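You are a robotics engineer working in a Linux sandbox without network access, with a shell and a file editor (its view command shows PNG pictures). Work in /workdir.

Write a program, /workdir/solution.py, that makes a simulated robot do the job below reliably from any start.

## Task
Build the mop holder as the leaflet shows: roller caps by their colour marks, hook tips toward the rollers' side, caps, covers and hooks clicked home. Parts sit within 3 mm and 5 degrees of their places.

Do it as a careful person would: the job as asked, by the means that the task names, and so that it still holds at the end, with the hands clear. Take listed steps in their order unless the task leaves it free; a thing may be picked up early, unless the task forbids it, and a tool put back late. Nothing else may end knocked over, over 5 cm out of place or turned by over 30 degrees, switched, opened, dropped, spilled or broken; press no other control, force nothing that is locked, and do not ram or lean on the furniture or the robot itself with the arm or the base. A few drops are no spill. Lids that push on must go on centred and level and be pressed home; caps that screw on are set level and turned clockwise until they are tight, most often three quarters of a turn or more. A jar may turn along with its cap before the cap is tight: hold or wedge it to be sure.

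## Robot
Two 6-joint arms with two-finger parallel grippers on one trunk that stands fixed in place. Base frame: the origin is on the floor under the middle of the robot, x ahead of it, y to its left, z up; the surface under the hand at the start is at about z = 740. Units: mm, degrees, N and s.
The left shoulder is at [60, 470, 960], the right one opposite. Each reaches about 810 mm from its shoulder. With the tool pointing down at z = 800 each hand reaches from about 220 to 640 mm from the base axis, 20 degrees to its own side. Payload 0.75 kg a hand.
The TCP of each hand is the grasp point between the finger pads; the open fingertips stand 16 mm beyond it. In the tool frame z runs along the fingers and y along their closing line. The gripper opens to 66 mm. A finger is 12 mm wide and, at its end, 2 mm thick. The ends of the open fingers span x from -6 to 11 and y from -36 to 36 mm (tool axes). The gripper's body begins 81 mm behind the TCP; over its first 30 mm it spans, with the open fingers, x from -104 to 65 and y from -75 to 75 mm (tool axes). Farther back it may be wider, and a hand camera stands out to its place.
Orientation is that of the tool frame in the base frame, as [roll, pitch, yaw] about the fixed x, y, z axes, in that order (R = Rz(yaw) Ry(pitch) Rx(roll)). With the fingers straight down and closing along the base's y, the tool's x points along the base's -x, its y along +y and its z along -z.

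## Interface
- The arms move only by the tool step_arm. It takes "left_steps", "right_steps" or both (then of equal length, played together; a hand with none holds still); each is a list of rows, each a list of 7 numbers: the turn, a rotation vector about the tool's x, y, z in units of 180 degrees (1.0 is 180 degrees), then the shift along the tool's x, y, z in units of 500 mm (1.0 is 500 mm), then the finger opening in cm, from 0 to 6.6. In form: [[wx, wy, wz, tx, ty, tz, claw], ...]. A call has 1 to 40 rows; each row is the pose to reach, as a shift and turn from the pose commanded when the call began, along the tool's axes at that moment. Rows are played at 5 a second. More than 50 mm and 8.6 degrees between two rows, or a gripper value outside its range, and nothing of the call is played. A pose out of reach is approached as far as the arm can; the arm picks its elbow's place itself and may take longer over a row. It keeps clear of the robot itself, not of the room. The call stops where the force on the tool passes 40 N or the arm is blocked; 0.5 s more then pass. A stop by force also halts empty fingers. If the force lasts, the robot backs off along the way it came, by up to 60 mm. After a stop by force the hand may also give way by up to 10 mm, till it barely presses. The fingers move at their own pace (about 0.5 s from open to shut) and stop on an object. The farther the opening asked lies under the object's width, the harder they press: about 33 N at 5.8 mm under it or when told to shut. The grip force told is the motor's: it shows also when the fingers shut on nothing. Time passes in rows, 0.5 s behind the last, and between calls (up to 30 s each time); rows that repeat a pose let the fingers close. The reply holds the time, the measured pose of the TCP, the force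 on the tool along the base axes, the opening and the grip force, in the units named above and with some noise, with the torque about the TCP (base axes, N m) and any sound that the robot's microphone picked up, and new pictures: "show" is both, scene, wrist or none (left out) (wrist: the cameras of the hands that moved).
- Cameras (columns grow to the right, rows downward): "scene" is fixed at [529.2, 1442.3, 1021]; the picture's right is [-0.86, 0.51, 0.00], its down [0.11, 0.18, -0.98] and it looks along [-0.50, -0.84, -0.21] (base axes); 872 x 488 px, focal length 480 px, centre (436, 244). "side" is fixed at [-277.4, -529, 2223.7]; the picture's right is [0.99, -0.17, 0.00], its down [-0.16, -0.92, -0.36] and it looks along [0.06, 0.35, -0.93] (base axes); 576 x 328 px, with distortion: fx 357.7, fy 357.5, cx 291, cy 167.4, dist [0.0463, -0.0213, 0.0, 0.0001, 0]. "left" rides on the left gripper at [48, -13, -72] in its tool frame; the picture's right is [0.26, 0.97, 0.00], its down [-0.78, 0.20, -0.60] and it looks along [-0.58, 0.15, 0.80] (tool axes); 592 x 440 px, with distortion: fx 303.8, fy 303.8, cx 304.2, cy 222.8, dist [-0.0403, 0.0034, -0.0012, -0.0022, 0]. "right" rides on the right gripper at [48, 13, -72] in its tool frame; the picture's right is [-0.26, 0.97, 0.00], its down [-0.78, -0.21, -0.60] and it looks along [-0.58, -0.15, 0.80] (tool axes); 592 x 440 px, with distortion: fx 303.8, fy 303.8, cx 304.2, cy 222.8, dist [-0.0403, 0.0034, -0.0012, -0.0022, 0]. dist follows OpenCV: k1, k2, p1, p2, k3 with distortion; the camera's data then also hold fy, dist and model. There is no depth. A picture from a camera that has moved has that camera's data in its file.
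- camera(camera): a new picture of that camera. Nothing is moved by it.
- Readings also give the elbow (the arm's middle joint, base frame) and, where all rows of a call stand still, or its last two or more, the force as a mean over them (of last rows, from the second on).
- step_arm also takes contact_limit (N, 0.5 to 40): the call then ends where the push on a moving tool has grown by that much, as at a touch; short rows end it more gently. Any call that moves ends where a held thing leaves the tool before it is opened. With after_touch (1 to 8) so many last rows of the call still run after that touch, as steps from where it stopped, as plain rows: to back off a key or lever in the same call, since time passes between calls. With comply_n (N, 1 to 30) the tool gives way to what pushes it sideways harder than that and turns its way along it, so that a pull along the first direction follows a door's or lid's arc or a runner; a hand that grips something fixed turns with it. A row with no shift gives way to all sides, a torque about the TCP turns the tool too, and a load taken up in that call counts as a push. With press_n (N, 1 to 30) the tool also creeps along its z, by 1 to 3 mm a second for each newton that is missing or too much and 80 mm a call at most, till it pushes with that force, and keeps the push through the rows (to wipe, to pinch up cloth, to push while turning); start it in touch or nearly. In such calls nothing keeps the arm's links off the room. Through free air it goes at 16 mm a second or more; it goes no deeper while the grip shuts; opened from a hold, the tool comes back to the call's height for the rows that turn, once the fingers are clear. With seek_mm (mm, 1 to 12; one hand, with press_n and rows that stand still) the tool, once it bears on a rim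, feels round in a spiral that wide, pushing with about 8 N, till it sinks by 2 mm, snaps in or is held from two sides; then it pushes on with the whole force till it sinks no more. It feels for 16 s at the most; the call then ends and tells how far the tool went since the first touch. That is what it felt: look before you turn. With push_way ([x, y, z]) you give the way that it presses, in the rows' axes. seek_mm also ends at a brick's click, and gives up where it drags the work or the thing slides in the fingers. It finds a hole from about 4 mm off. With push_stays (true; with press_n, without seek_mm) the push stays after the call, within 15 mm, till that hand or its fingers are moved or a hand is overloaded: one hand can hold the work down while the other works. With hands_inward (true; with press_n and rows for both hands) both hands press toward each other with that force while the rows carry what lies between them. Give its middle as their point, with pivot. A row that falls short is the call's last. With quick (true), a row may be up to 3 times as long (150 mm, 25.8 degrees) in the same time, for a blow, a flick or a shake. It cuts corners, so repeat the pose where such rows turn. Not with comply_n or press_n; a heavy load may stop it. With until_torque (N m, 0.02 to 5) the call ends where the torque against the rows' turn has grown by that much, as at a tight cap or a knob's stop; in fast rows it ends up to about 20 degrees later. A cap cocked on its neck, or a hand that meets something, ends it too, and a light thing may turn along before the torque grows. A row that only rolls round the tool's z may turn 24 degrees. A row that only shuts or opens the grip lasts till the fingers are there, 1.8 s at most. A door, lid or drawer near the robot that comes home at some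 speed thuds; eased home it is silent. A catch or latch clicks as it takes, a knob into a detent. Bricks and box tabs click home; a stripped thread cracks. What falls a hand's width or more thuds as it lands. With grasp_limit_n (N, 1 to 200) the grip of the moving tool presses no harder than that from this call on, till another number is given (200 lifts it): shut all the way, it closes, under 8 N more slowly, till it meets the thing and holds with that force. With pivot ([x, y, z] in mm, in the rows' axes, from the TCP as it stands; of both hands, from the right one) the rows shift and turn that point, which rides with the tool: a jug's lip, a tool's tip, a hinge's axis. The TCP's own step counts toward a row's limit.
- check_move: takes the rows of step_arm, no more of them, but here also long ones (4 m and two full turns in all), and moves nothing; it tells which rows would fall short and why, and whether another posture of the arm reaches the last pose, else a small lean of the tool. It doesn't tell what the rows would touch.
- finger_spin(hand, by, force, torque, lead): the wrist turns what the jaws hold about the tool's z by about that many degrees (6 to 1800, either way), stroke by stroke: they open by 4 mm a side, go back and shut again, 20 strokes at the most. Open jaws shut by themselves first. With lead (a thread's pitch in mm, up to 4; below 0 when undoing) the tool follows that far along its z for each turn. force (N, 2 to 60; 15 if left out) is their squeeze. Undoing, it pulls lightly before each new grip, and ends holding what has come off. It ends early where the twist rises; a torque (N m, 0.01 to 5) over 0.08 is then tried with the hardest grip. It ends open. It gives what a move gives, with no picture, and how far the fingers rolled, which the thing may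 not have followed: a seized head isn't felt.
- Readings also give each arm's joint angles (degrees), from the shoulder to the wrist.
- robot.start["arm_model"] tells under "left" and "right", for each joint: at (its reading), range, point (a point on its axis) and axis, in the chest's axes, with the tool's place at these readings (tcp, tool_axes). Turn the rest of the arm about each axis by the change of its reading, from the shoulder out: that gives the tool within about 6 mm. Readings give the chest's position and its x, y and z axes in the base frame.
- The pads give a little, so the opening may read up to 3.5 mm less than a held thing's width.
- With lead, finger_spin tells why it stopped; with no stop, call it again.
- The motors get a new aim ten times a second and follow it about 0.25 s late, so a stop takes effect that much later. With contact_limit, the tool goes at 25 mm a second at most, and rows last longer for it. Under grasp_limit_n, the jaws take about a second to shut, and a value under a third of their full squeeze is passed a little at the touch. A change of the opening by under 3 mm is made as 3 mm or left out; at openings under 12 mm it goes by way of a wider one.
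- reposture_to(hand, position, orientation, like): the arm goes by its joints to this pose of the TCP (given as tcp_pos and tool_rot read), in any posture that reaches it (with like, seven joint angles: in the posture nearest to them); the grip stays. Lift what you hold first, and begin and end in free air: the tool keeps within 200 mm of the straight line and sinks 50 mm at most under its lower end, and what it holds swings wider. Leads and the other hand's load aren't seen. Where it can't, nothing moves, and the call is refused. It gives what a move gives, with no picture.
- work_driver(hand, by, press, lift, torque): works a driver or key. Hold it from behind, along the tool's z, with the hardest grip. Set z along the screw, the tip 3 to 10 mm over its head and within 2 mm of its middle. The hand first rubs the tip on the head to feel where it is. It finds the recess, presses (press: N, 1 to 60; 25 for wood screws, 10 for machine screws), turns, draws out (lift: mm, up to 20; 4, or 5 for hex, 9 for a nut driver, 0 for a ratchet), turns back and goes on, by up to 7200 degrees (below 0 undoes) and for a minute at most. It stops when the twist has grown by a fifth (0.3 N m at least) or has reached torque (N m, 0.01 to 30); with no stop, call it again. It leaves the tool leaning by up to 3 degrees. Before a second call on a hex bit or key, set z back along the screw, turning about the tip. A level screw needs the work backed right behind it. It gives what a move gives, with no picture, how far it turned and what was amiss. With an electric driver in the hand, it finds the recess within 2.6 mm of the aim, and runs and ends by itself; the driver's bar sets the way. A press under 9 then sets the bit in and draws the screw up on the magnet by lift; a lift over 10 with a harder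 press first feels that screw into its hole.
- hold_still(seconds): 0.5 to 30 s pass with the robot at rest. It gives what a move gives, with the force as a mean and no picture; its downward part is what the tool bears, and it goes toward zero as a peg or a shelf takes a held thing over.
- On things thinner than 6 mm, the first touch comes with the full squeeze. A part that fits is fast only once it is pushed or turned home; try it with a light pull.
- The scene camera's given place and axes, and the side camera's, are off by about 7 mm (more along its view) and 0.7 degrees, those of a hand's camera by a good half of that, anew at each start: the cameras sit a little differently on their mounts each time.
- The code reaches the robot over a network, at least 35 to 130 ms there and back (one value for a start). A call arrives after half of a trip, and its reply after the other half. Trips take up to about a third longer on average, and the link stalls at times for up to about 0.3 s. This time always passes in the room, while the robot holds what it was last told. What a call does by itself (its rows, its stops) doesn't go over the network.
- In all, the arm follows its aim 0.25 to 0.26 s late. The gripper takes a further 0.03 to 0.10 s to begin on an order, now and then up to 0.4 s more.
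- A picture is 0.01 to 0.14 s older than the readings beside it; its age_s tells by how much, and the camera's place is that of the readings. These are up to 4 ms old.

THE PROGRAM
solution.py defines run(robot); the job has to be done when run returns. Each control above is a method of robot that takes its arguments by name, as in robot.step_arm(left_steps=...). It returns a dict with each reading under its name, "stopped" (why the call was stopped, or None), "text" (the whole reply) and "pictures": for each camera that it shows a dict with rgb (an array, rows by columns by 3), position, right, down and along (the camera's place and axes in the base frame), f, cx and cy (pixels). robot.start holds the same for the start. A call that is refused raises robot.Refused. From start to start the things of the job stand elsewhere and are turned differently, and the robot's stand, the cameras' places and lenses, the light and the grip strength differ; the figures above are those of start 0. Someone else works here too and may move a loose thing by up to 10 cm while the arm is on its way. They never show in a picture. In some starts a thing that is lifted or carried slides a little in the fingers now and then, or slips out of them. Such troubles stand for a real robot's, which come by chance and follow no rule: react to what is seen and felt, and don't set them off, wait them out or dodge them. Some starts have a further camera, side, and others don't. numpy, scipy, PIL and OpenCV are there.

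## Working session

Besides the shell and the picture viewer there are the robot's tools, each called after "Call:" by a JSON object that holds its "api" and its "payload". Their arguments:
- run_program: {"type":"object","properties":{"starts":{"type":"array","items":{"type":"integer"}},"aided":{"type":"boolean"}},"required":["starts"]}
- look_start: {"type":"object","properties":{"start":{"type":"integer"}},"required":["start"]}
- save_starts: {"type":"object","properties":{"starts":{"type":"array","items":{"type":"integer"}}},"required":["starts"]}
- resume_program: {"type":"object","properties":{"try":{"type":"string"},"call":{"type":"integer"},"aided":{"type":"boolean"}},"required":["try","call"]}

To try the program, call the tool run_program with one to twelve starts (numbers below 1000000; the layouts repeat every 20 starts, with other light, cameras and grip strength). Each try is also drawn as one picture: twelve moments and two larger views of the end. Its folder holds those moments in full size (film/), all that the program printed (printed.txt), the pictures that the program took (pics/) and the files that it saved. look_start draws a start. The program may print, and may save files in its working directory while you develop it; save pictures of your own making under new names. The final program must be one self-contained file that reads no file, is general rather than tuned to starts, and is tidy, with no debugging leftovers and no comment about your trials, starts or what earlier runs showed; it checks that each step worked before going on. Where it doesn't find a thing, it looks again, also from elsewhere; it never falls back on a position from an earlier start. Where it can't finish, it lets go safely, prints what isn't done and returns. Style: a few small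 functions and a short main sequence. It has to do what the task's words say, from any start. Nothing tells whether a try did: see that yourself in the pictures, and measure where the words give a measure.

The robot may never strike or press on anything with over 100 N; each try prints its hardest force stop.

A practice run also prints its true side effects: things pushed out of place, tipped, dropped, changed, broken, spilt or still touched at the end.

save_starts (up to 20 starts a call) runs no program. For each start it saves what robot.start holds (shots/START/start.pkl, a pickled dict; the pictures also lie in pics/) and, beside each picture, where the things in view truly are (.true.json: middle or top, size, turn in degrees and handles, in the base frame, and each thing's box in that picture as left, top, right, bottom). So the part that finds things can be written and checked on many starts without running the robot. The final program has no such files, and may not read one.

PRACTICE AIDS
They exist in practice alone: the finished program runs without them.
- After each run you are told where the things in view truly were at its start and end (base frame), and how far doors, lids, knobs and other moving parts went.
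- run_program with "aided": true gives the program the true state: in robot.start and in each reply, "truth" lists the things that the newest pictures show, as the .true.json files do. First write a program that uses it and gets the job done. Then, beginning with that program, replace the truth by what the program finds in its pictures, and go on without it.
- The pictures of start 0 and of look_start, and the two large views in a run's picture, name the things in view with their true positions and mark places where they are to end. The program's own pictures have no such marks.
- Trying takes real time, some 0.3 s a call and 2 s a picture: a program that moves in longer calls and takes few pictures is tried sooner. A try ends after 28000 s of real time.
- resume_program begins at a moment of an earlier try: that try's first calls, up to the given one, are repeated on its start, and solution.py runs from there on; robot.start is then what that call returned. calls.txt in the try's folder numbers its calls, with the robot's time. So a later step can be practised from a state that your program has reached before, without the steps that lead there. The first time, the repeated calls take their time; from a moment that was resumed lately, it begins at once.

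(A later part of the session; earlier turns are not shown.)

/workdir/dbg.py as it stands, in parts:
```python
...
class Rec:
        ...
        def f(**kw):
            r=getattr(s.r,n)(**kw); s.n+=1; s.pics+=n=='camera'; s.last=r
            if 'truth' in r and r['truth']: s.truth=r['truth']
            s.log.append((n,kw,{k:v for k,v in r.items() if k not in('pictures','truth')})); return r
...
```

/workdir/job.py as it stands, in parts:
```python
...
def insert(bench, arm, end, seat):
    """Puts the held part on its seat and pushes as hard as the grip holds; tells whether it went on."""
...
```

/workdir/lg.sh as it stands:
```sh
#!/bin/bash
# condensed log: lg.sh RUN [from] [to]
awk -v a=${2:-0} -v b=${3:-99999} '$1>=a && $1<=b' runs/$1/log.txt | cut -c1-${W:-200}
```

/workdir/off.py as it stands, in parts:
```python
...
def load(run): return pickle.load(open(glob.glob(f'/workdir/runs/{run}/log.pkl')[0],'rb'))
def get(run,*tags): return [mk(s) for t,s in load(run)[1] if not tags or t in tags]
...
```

```bash
cd /workdir && ./lg.sh 029_start116 379 392 | cut -c1-170;  ./lg.sh 029_start116 405 700 | grep -v "lower\|push\|wiggle" | cut -c1-150 | head -50; python3 - <<'E'
from off import *
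L=load('029_start116')[0]
for i in range(385,392):
    n,kw,r=L[i]
    print(i+1,n,r['right_tcp_pos'],r['right_force'],r['right_gripper_width'],r['right_finger_force'],r['stopped'],r.get('heard'))
E
python3 off.py 029_start116 379 393 396 399 405 407
```

```text
 379    in hand 58 0.84 0.86 0.64 0.09 [-1.  -0.2  0.1  0.   0.   0. ] 
 379    plate 208 0.89 [388.6 -80.3 -89.5] [-0.1  0.2  0. ]
 382       lower [-1.2 -1.3 34.2] 0.0 [-2.8, -2.5, 1.0]
 383       lower [ 0.6  0.6 33.2] 0.0 [-0.9, -0.5, 0.7]
 384       lower [-0.7 -0.1 31.6] 0.0 [-3.0, -2.7, 0.5]
 385       lower [-0.4  0.1 31.4] 1.1 [-2.6, -2.7, 1.2]
 386       lower [-0.2  0.2 29.6] 0.6 [-1.8, -1.7, 2.0]
 387       lower [ 0.5  0.5 28.4] 1.0 [-1.2, -1.9, 1.9]
 388       lower [ 1.7  1.1 27.1] 2.7 [-0.1, 0.0, 2.3]
 389       lower [ 0.4  0.2 22.3] 1.0 [-0.1, 0.0, 2.5]
 390 DROPPED [ 401.7 -219.9  782.2]
 405    in hand 51 0.71 0.77 0.28 0.29 [-0.2 -0.1  0.7 -0.   0.  -0. ] 
 405    plate 225 0.85 [386.8 -95.8 -89.8] [ -1.8 -15.5  -0.3]
 407    in hand 47 0.64 0.76 0.31 0.38 [-0.2  0.1  0.4  0.   0.  -0. ] 
 407    plate 206 0.84 [386.6 -95.7 -89.8] [-0.2  0.1  0. ]
 426    BLOCKED
 429    in hand 53 0.74 0.78 0.32 0.39 [-0.2  0.   0.1 -0.   0.  -0. ] 
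 429    plate 192 0.84 [389.  -91.2 -90.6] [ 2.4  4.5 -0.7]
 448    BLOCKED
 451    in hand 52 0.72 0.78 0.29 0.33 [-0.2 -0.   0.2  0.   0.  -0. ] 
 451    plate 193 0.84 [391.1 -87.3 -90.8] [ 2.1  3.9 -0.2]
 465    BLOCKED
 469    in hand 67 0.93 1.00 0.71 0.16 [-0.2 -0.1  0.1 -0.   0.   0. ] 
 478    down -1.3
 482    sees ro(480,-291)91/97 co(508,-367)71/87
 482 roller [140.  12.] right cost 19.2 from [ 480.7 -291.7  739. ] to [ 401.2 -227.5  752. ] FINAL lean -9.9 -10.0 yaw 30.0 -45.8
 485    sees ro(480,-292)98/98 co(511,-369)94/89 st(414,-227)0/0?
 489    pick [-0.2  0.8  0. ] excess -0.6 
 492    in hand 40 0.61 0.67 0.47 0.26 [0.3 0.  0.1 0.  0.  0. ] 
 492    plate 205 0.85 [394.2 -83.2 -90.8] [3.1 4.1 0. ]
 505    BLOCKED
 508    in hand 40 0.61 0.71 0.46 0.23 [-0. -0.  0.  0.  0. -0.] 
 508    plate 196 0.83 [396.6 -78.4 -91.2] [ 2.5  4.8 -0.4]
 521    BLOCKED
 524    in hand 38 0.58 0.58 0.42 0.19 [0. 0. 0. 0. 0. 0.] 
 524    plate 196 0.84 [398.2 -74.9 -91.4] [ 1.5  3.5 -0.2]
 543    BLOCKED
 547    in hand 57 0.86 0.86 0.71 0.41 [-0.2 -0.1  0.2  0.  -0.  -0. ] 
 555    down -0.7
 559    sees ro(485,-292)94/98 co(511,-369)97/91
 559 roller [140.  12.] right cost 3.5 from [ 485.4 -292.5  739.6] to [ 406.8 -215.1  752. ] FINAL lean -10.0 -10.0 yaw 15.0 -61.4
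 561    sees ro(485,-292)98/98
 565    pick [-0.2 -0.2 -0.5] excess 0.1 
 568    in hand 42 0.63 0.61 0.49 0.24 [-0.2 -0.  -0.   0.  -0.  -0. ] 
 568    plate 98 0.75 [401.7 -68.9 -91.9] [ 3.5  6.  -0.6]
 570    in hand 44 0.65 0.52 0.42 0.19 [ 0.2  0.3  0.5  0.  -0.   0. ] 
 570    plate 106 0.82 [401.7 -69.1 -91.9] [ 0.  -0.2 -0. ]
 584    BLOCKED
 587    in hand 46 0.69 0.56 0.45 0.19 [-0.4 -0.3 -0.1 -0.   0.  -0. ] 
 587    plate 107 0.79 [404.2 -64.5 -92.2] [ 2.5  4.6 -0.3]
 602    BLOCKED
 605    in hand 41 0.61 0.53 0.45 0.21 [0.2 0.1 0.4 0.  0.  0. ] 
 605    plate 102 0.81 [405.8 -62.4 -92.5] [ 1.7  2.1 -0.3]
 618    BLOCKED
 622    in hand 60 0.91 0.83 0.55 0.36 [-0.3 -0.3 -0.2  0.   0.  -0. ] 
 630    down -1.6
 634    sees ro(486,-293)97/98 co(511,-369)99/91
 634 roller [140.  12.] right cost 50.6 from [ 486.5 -293.8  739.6] to [ 411.6 -202.8  752. ] FINAL lean -10.0 -10.0 yaw 15.0 -77.5
 636    sees ro(486,-293)97/98
 642    pick [ 0.   0.1 -0.2] excess -0.6 
 645    in hand 38 0.58 0.50 0.58 0.17 [0.1 0.2 0.1 0.  0.  0. ] 
386 step_arm [400.8, -221.3, 806.5] [-1.8, -1.7, 2.0] 26.9 33.4 None None
387 step_arm [401.4, -221.0, 805.3] [-1.2, -1.9, 1.9] 26.9 33.3 None None
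388 step_arm [402.5, -220.4, 803.9] [-0.1, 0.0, 2.3] 26.9 32.7 None None
389 step_arm [401.4, -221.2, 799.2] [-0.1, 0.0, 2.5] 27.2 0.1 None None
390 step_arm [401.3, -221.2, 798.4] [-4.6, -3.0, 10.9] 6.5 32.7 None None
391 step_arm [399.0, -222.6, 876.8] [0.6, -0.3, -6.7] 6.5 33.4 None None
392 step_arm [391.6, -217.5, 884.0] [-4.7, -3.8, 0.4] 66.0 0.1 None None
```

View /workdir/v/a.png

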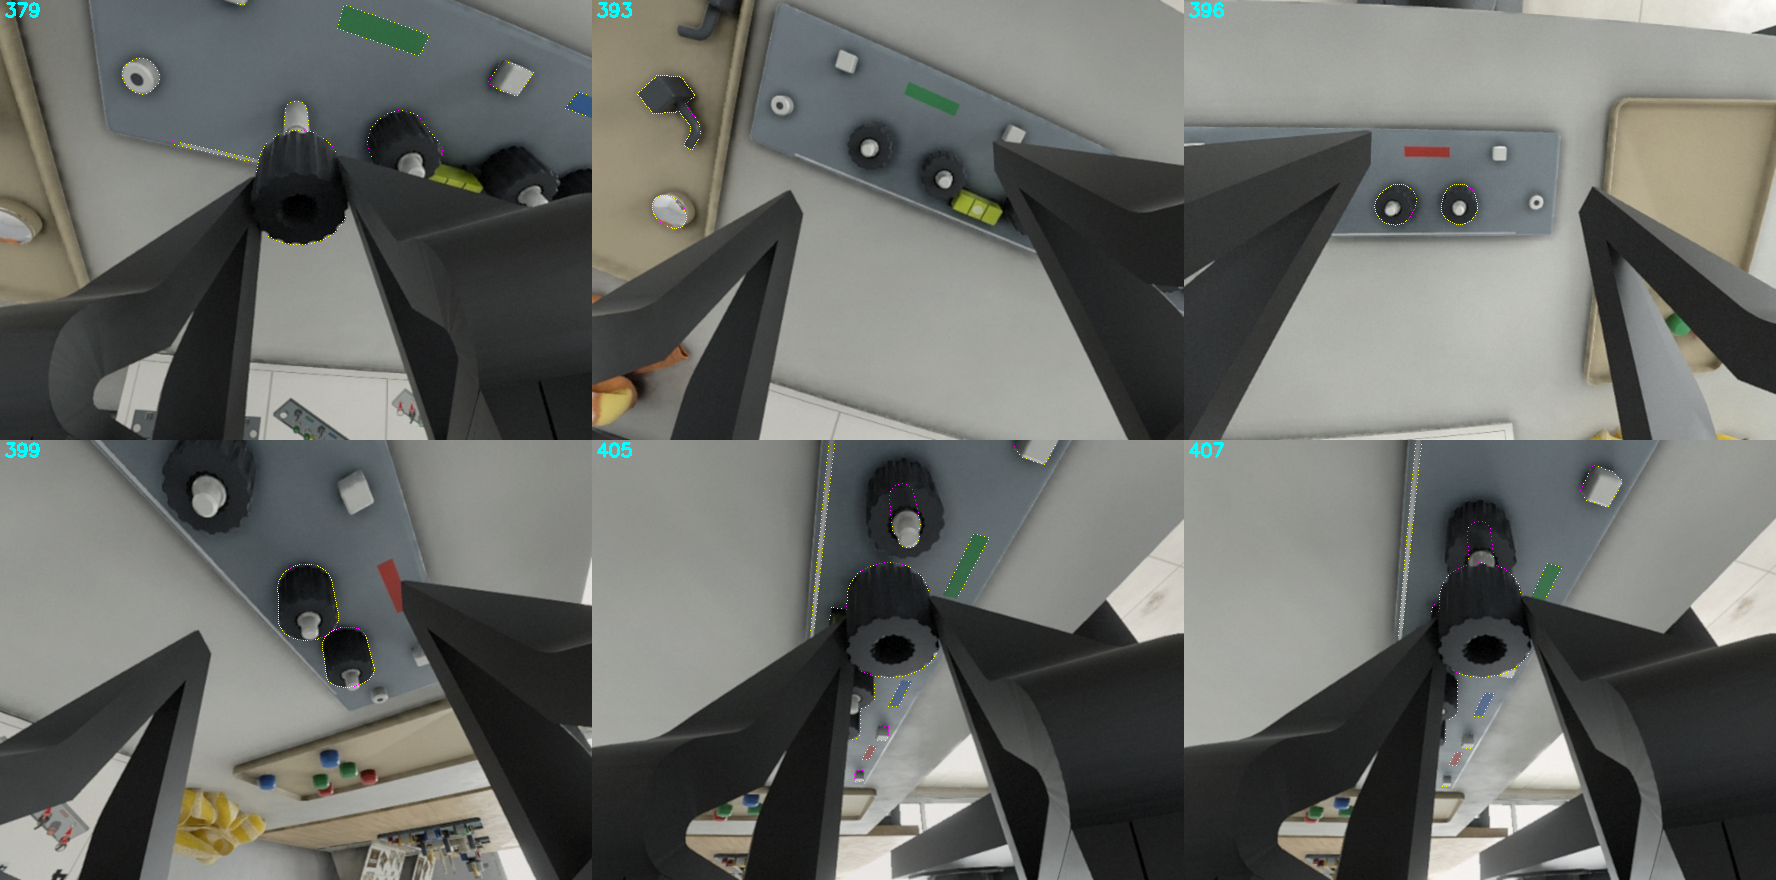

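```bash
cd /workdir && cat > /tmp/loosen.py <<'E'
import sys,glob; sys.path.insert(0,'/workdir')
from off import *
for d in sorted(sum([glob.glob('runs/%s_start*'%a) for a in sys.argv[1:]],[])):
    try: L=load(d[5:])[0]
    except Exception: continue
    out=[]; n=0
    for s in ('left','right'):
        claw=6.6; held=0
        for i,(nm,kw,r) in enumerate(L):
            if s+'_steps' in kw:
                c=kw[s+'_steps'][-1][6]
                held=held+1 if c==0 and claw==0 else 0; claw=c
                if held==1: n+=1; w0=r[s+'_gripper_width']; f0=r[s+'_finger_force']
                if held>=1 and (r[s+'_finger_force']<.7*max(f0,20) or abs(r[s+'_gripper_width']-w0)>1.5): out.append('%s%d:%.0fN/%.1f(%.1f)'%(s[0],i+1,r[s+'_finger_force'],r[s+'_gripper_width'],w0))
    print(d[5:],n,'f0 %.0f'%f0,*out[:12])
E
python3 /tmp/loosen.py 019 027 029
```

```text
019_start0 2 f0 33
019_start1 30 f0 30
019_start11 26 f0 33
019_start2 33 f0 33 l1165:0N/0.0(0.0) l1167:0N/0.0(0.0) l1168:0N/0.0(0.0) l1169:0N/0.0(0.0)
019_start3 25 f0 33
019_start7 21 f0 32
027_start104 33 f0 33
027_start105 35 f0 33
027_start106 20 f0 33
027_start108 31 f0 33
027_start109 36 f0 26
027_start110 25 f0 33
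027_start112 19 f0 33
027_start113 33 f0 33 l182:0N/27.4(27.4)
029_start114 31 f0 33
029_start115 32 f0 33
029_start116 39 f0 33 r389:0N/27.2(26.9) r390:33N/6.5(26.9) r391:33N/6.5(26.9)
029_start117 32 f0 33
029_start118 30 f0 33
029_start119 32 f0 33
029_start120 32 f0 33
029_start121 26 f0 33
029_start122 31 f0 33
029_start123 35 f0 30
029_start127 37 f0 33
029_start131 29 f0 33
```

```bash
cd /workdir && ./lg.sh 029_start127 | grep -v "lower\|push\| plate \|in hand\|wiggle\|excess -\?0\.[0-9] $" | cut -c1-150 | awk '/BLOCKED|STOPPED|not there|RAISED|PRESS/{print prev2; print prev; print} {prev2=prev; prev=$0}' | uniq | head -90
```

```text
  28 right tray [ 495.6 -328.6] -0.4
  34 left holds 9.4
  35 STOPPED right stopped in row 32 (right hand): the arm was blocked; the commanded pose is now the measured one [ 553.5 -126.6  895. ]
 138 level [57.5 24. ] right cost 5.1 from [ 601.6 -278.4  743.9] to [444.1 -40.4 752. ] FINAL lean 20.0 20.0 yaw 14.4 93.7
 140    sees le(600,-281)99/92? co(538,-290)91/93?
 140    not there
 168 level [57.5 24. ] right cost 22.6 from [ 599.  -281.9  743.6] to [444.1 -40.4 752. ] FINAL lean 5.0 5.0 yaw 13.7 93.7
 170    sees le(599,-281)99/95 co(538,-290)99/83?
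 192 STOPPED right stopped in row 11 (right hand): the force on the tool passed its limit at 41 N (the readings are from after the stop); the commande
 170    sees le(599,-281)99/95 co(538,-290)99/83?
 192 STOPPED right stopped in row 11 (right hand): the force on the tool passed its limit at 41 N (the readings are from after the stop); the commande
 196    BLOCKED
 192 STOPPED right stopped in row 11 (right hand): the force on the tool passed its limit at 41 N (the readings are from after the stop); the commande
 196    BLOCKED
 220    BLOCKED
 196    BLOCKED
 220    BLOCKED
 241    BLOCKED
 553    sees re(573,444)99/98
 560    pick [-0.5  0.3 -0.4] excess 2.5 
 563    pick [-0.5  0.5  4.2] excess -0.2 RAISED
 733 hook [-172.5  -28. ] right cost 70.7 from [ 430.7 -338.7  754.5] to [503.    0.  744.4]  lean -30.0 34.0 yaw 142.6 60.0
 735    sees ho_(504,-330)94/97 ho_(397,-392)97/90? ho_(431,-329)82/96 co(548,-287)97/93
 735    not there
 755 hook [-172.5  -28. ] left cost 33.0 from [503.   0. 740.] to [384.2 207.  752. ] FINAL lean 30.0 30.0 yaw -30.0 2.1
 759    sees ho(502,3)99/88?
 759    not there
 763    sees ho_(429,-329)97/97 ho_(396,-392)89/57? st(456,-376)0/0?
 769    pick [1.6 0.9 0.6] excess 1.2 
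 774 STOPPED right stopped in row 7 (right hand): the force on the tool passed its limit at 40 N (the readings are from after the stop); the commanded
 786 hook [-172.5  -28. ] left cost 76.0 from [521.4  23.  739.6] to [384.2 207.  752. ] FINAL lean 30.0 30.0 yaw -59.3 2.1
 790    sees ho(504,1)80/85? ho(520,23)90/79?
 790    not there
 790 hook [-172.5  -28. ] left cost 37.6 from [505.4   0.8 738.5] to [384.2 207.  752. ] FINAL lean 25.2 25.0 yaw -60.0 2.1
 793    sees ho(503,1)87/87? ho(519,22)86/92?
 793    not there
 793 hook [-172.5  -28. ] left cost 60.3 from [519.7  22.9 740.9] to [384.2 207.  752. ] FINAL lean 30.0 30.0 yaw -58.1 2.1
 795    sees ho(503,1)88/86? ho(519,22)96/97?
 795    not there
 820 hook [-172.5  -28. ] left cost 43.6 from [504. -24. 740.] to [384.2 207.  752. ] FINAL lean 30.0 30.0 yaw -30.0 2.1
 824    sees ho(519,22)99/63? ho(503,-20)99/92?
 824    not there
 824 hook [-172.5  -28. ] left cost 90.5 from [519.5  22.8 740.5] to [384.2 207.  752. ] FINAL lean 30.0 30.0 yaw -59.0 2.1
 827    sees ho(519,22)99/87?
 827    not there
 861 hook [-172.5  -28. ] left cost 153.6 from [503.4 -22.6 740.7] to [384.2 207.  752. ] FINAL lean 30.1 30.0 yaw -29.7 2.1
 863    sees ho(503,-23)99/95?
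 863    not there
 937 hook [-172.5  -28. ] right cost 173.4 from [ 397.4 -397.2  754.7] to [ 494.  -361.   754.5]  lean -10.0 -10.0 yaw 4.5 154.5
 940    sees ho_(396,-391)86/97 co(522,-435)74/83
 940    not there
 990 hook [-172.5  -28. ] left cost 215.3 from [522.2  14.7 740.3] to [384.2 207.  752. ] FINAL lean 30.0 30.0 yaw -62.9 -177.9
 992    sees ho(521,14)99/92?
 992    not there
 992 hook [-172.5  -28. ] left cost 71.7 from [521.8  14.6 740.7] to [384.2 207.  752. ] FINAL lean 25.0 25.0 yaw -65.0 2.1
 994    sees ho(521,15)99/92?
 994    not there
1017 hook [-172.5  -28. ] left cost 71.0 from [503.8 -31.9 740.8] to [384.2 207.  752. ] FINAL lean 30.2 30.0 yaw -59.4 2.1
1021    sees ho(521,14)98/85? ho(504,-30)99/91?
1021    not there
1021 hook [-172.5  -28. ] left cost 102.7 from [521.8  14.4 740.5] to [384.2 207.  752. ] FINAL lean 25.0 25.0 yaw -66.7 2.1
1024    sees ho(521,14)99/89? st(505,-31)0/0? st(498,-13)0/0?
1024    not there
1049 hook [-172.5  -28. ] left cost 26.3 from [503.  36. 740.] to [384.2 207.  752. ] FINAL lean 30.0 30.0 yaw -30.0 2.1
1053    sees ho(502,37)99/86?
1053    not there
1083 hook [-172.5  -28. ] left cost 81.7 from [503.  -31.8 740.9] to [384.2 207.  752. ] FINAL lean 30.2 30.0 yaw -58.9 2.1
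1085    sees ho(503,-30)99/90? ho(505,40)88/81
1085    not there
1122    sees ho(483,-354)98/96 st(437,-332)0/0?
1128    pick [ 0.7  0.6 -0.1] excess 1.4 
1145    BLOCKED
1128    pick [ 0.7  0.6 -0.1] excess 1.4 
1145    BLOCKED
1188    PRESS HOME left 1.2 lean 0.0
1242    sees ho(503,-31)99/95
1252    pick [1.7 2.4 3.2] excess 1.1 
1300    PRESS HOME right 1.2 lean 0.0
```

```bash
cd /workdir && ./lg.sh 029_start127 0 260 | grep -v "lower\|push\|wiggle" | cut -c1-190 | head -90
```

```text
   3 right mount 0.97 [ 50.9   7.1 -66.9]
   6    plate 295 0.94 [ 560.5   24.6 -103.3] [ 80.5  24.6 -13.3]
   8    plate 373 0.94 [ 561.7   21.7 -104.7] [ 1.2 -2.9 -1.4]
  10    plate 492 0.92 [ 562.7   20.6 -104.7] [ 0.9 -1.1 -0. ]
  12    plate 318 0.96 [ 563.3   20.  -105. ] [ 0.6 -0.6 -0.2]
  13 left mount 0.93 [ 49.4 -13.5 -69.1]
  17    plate 293 0.97 [ 575.8    7.9 -106.4] [ 12.5 -12.1  -1.4]
  19    plate 434 0.96 [ 574.3    8.1 -105.9] [-1.4  0.2  0.5]
  21    plate 295 0.99 [ 574.4    7.9 -105.8] [ 0.1 -0.1  0.1]
  23    plate 296 0.99 [ 574.5    7.8 -105.8] [ 0.1 -0.2 -0. ]
  26 left tray [487.  372.3] -0.4
  28 right tray [ 495.6 -328.6] -0.4
  30    plate 342 0.98 [ 574.4    7.8 -106. ] [-0.1  0.  -0.2]
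  34 left holds 9.4
  35 STOPPED right stopped in row 32 (right hand): the arm was blocked; the commanded pose is now the measured one [ 553.5 -126.6  895. ]
  37    plate 244 0.93 [ 575.8   10.1 -105.9] [1.3 2.2 0.1]
  42 right holds 0.0
  48    plate 361 0.98 [ 575.8   10.  -105.9] [ 0. -0.  0.]
  52    plate 282 0.96 [ 576.1   10.2 -106. ] [ 0.3  0.2 -0.1]
  56    plate 341 0.99 [ 576.    10.2 -105.9] [-0.1 -0.   0. ]
  61 left holds 9.4
  63    plate 279 0.96 [ 576.     9.2 -105.8] [-0.  -1.   0.1]
  68 right holds 9.4
  90    plate 387 0.94 [416.2  27.8 -86.3] [-13.1   5.6   3. ]
  94    plate 433 0.95 [407.5  28.7 -88.5] [-8.7  0.9 -2.2]
  99    plate 271 0.98 [406.5  28.  -88.5] [-1.  -0.7  0. ]
 102 left holds 9.4
 104    plate 296 0.97 [406.6  28.  -88.5] [ 0.  0. -0.]
 109 right holds 0.0
 115    plate 317 0.98 [421.   22.3 -85.6] [14.4 -5.7  2.8]
 119    plate 321 0.83 [416.4  15.4 -86.3] [-4.6 -6.9 -0.6]
 124    sees ro(370,272)65/98 ro(379,375)99/95 ro(380,426)90/92 ro(440,424)86/90 ro(439,374)99/92 ro(445,332)97/93 bl(613,323)96/83 bl(502,334)99/90 gr(620,379)96/90 gr(519,374)99/92
 126    sees re(520,424)99/98 re(573,445)99/97 bl(613,323)99/88 bl(503,334)99/96 gr(621,379)99/93 gr(519,374)86/91
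 128    sees re(573,445)99/98 re(520,424)99/99 bl(503,334)99/92 bl(613,323)99/56? gr(621,379)99/96 gr(519,374)99/97
 130    sees ro(369,272)89/96 ro(379,375)99/96 ro(379,425)97/95 ro(439,374)99/96 ro(439,424)99/94 co(705,215)61/97 re(519,424)99/98 re(572,445)99/98 bl(503,334)99/93 bl(614,323)99/88 gr(621,
 132    sees ho_(389,-396)88/95 ho_(423,-334)89/92 ho_(454,-389)86/63 le(599,-280)99/96 co(538,-289)95/90
 134    sees ho_(495,-334)98/94 le(598,-280)99/95 co(524,-436)92/89 co(537,-290)97/96
 136    sees ho_(494,-333)92/95 le(598,-279)99/69? co(523,-436)94/97 co(537,-289)99/47?
 138    sees ho_(455,-388)84/91 ho_(496,-333)94/94 ho_(389,-397)67/92 ho_(424,-332)84/97 le(601,-278)99/95 co(525,-436)96/94 co(539,-288)89/97
 138 level [57.5 24. ] right cost 5.1 from [ 601.6 -278.4  743.9] to [444.1 -40.4 752. ] FINAL lean 20.0 20.0 yaw 14.4 93.7
 140    sees le(600,-281)99/92? co(538,-290)91/93?
 140    not there
 140 no move for level
 144    sees ro(369,273)79/97 ro(380,376)84/91 ro(439,375)90/91 ro(440,425)92/65 co(444,387)90/37 st(377,420)0/0?
 144 no move for level
 146    sees st(366,263)0/0? st(498,325)0/0?
 146 no move for level
 148    sees 
 148 no move for level
 150    sees ro(445,333)82/95 re(520,425)99/76? re(574,445)96/85? bl(503,334)99/88 gr(520,374)97/90 st(441,366)0/0?
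 150 no move for level
 152    sees bl(614,323)99/88 gr(622,379)93/94
 152 no move for level
 154    sees re(574,444)99/84? bl(614,323)99/95 gr(622,379)99/98
 154 no move for level
 156    sees ro(439,374)96/95 ro(439,424)95/95 ro(444,332)99/59? re(572,445)87/97? bl(503,334)99/79?
 156 no move for level
 158    sees ro(379,374)99/83? re(573,444)77/96 re(520,424)99/98 gr(621,379)87/93 st(375,420)0/0?
 158 no move for level
 160    sees ho_(424,-333)99/94 st(454,-377)0/0?
 160 no move for level
 162    sees 
 162 no move for level
 164    sees 
 164 no move for level
 166    sees ho_(495,-333)99/61 co(538,-289)86/91
 166 no move for level
 168    sees le(599,-281)99/95
 168 level [57.5 24. ] right cost 22.6 from [ 599.  -281.9  743.6] to [444.1 -40.4 752. ] FINAL lean 5.0 5.0 yaw 13.7 93.7
 170    sees le(599,-281)99/95 co(538,-290)99/83?
 179    pick [ 0.3 -0.3 -6. ] excess 0.0 
 182    in hand 42 1.00 0.12 0.36 0.41 [-5.3  0.1  0.2  0.   0.2 -0. ] 
 182    plate 293 0.87 [414.6  23.4 -86.7] [-1.8  8.  -0.5]
 184    in hand 41 1.00 1.00 0.69 0.24 [-0.2 -0.1  0.3  0.   0.1 -0.1] 
 184    plate 293 0.87 [415.2  24.2 -86.7] [0.6 0.7 0.1]
 192 STOPPED right stopped in row 11 (right hand): the force on the tool passed its limit at 41 N (the readings are from after the stop); the commanded pose is now the measured one [444.8 -3
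 196    BLOCKED
 199    in hand 40 1.00 0.78 0.68 0.23 [-0.1 -0.  -0.2 -0.  -0.   0.1] 
 199    plate 312 0.84 [419.1  30.  -86.5] [4.  5.9 0.2]
 201    in hand 40 1.00 0.80 0.68 0.25 [ 0.  0. -0.  0. -0.  0.] 
 201    plate 286 0.88 [419.2  29.8 -86.5] [ 0.1 -0.3 -0. ]
 220    BLOCKED
 223    in hand 40 1.00 0.80 0.69 0.25 [ 0.1 -0.  -0.1 -0.  -0.   0. ] 
 223    plate 300 0.87 [420.8  32.2 -86.7] [ 1.6  2.4 -0.2]
 241    BLOCKED
 245    in hand 40 1.00 0.72 0.68 0.27 [ 0.   0.  -0.1  0.  -0.  -0. ] 
 253    down 0.8
 257    sees ho_(502,-330)97/63? le(543,-358)96/95 co(525,-437)94/78
 257 level [57.5 24. ] right cost 10.9 from [ 543.  -358.1  744.4] to [448.  -23.8 752. ] FINAL lean 15.0 15.0 yaw 23.9 93.3
 260    sees ho_(502,-330)96/94 le(544,-357)99/95 co(524,-435)65/77
```

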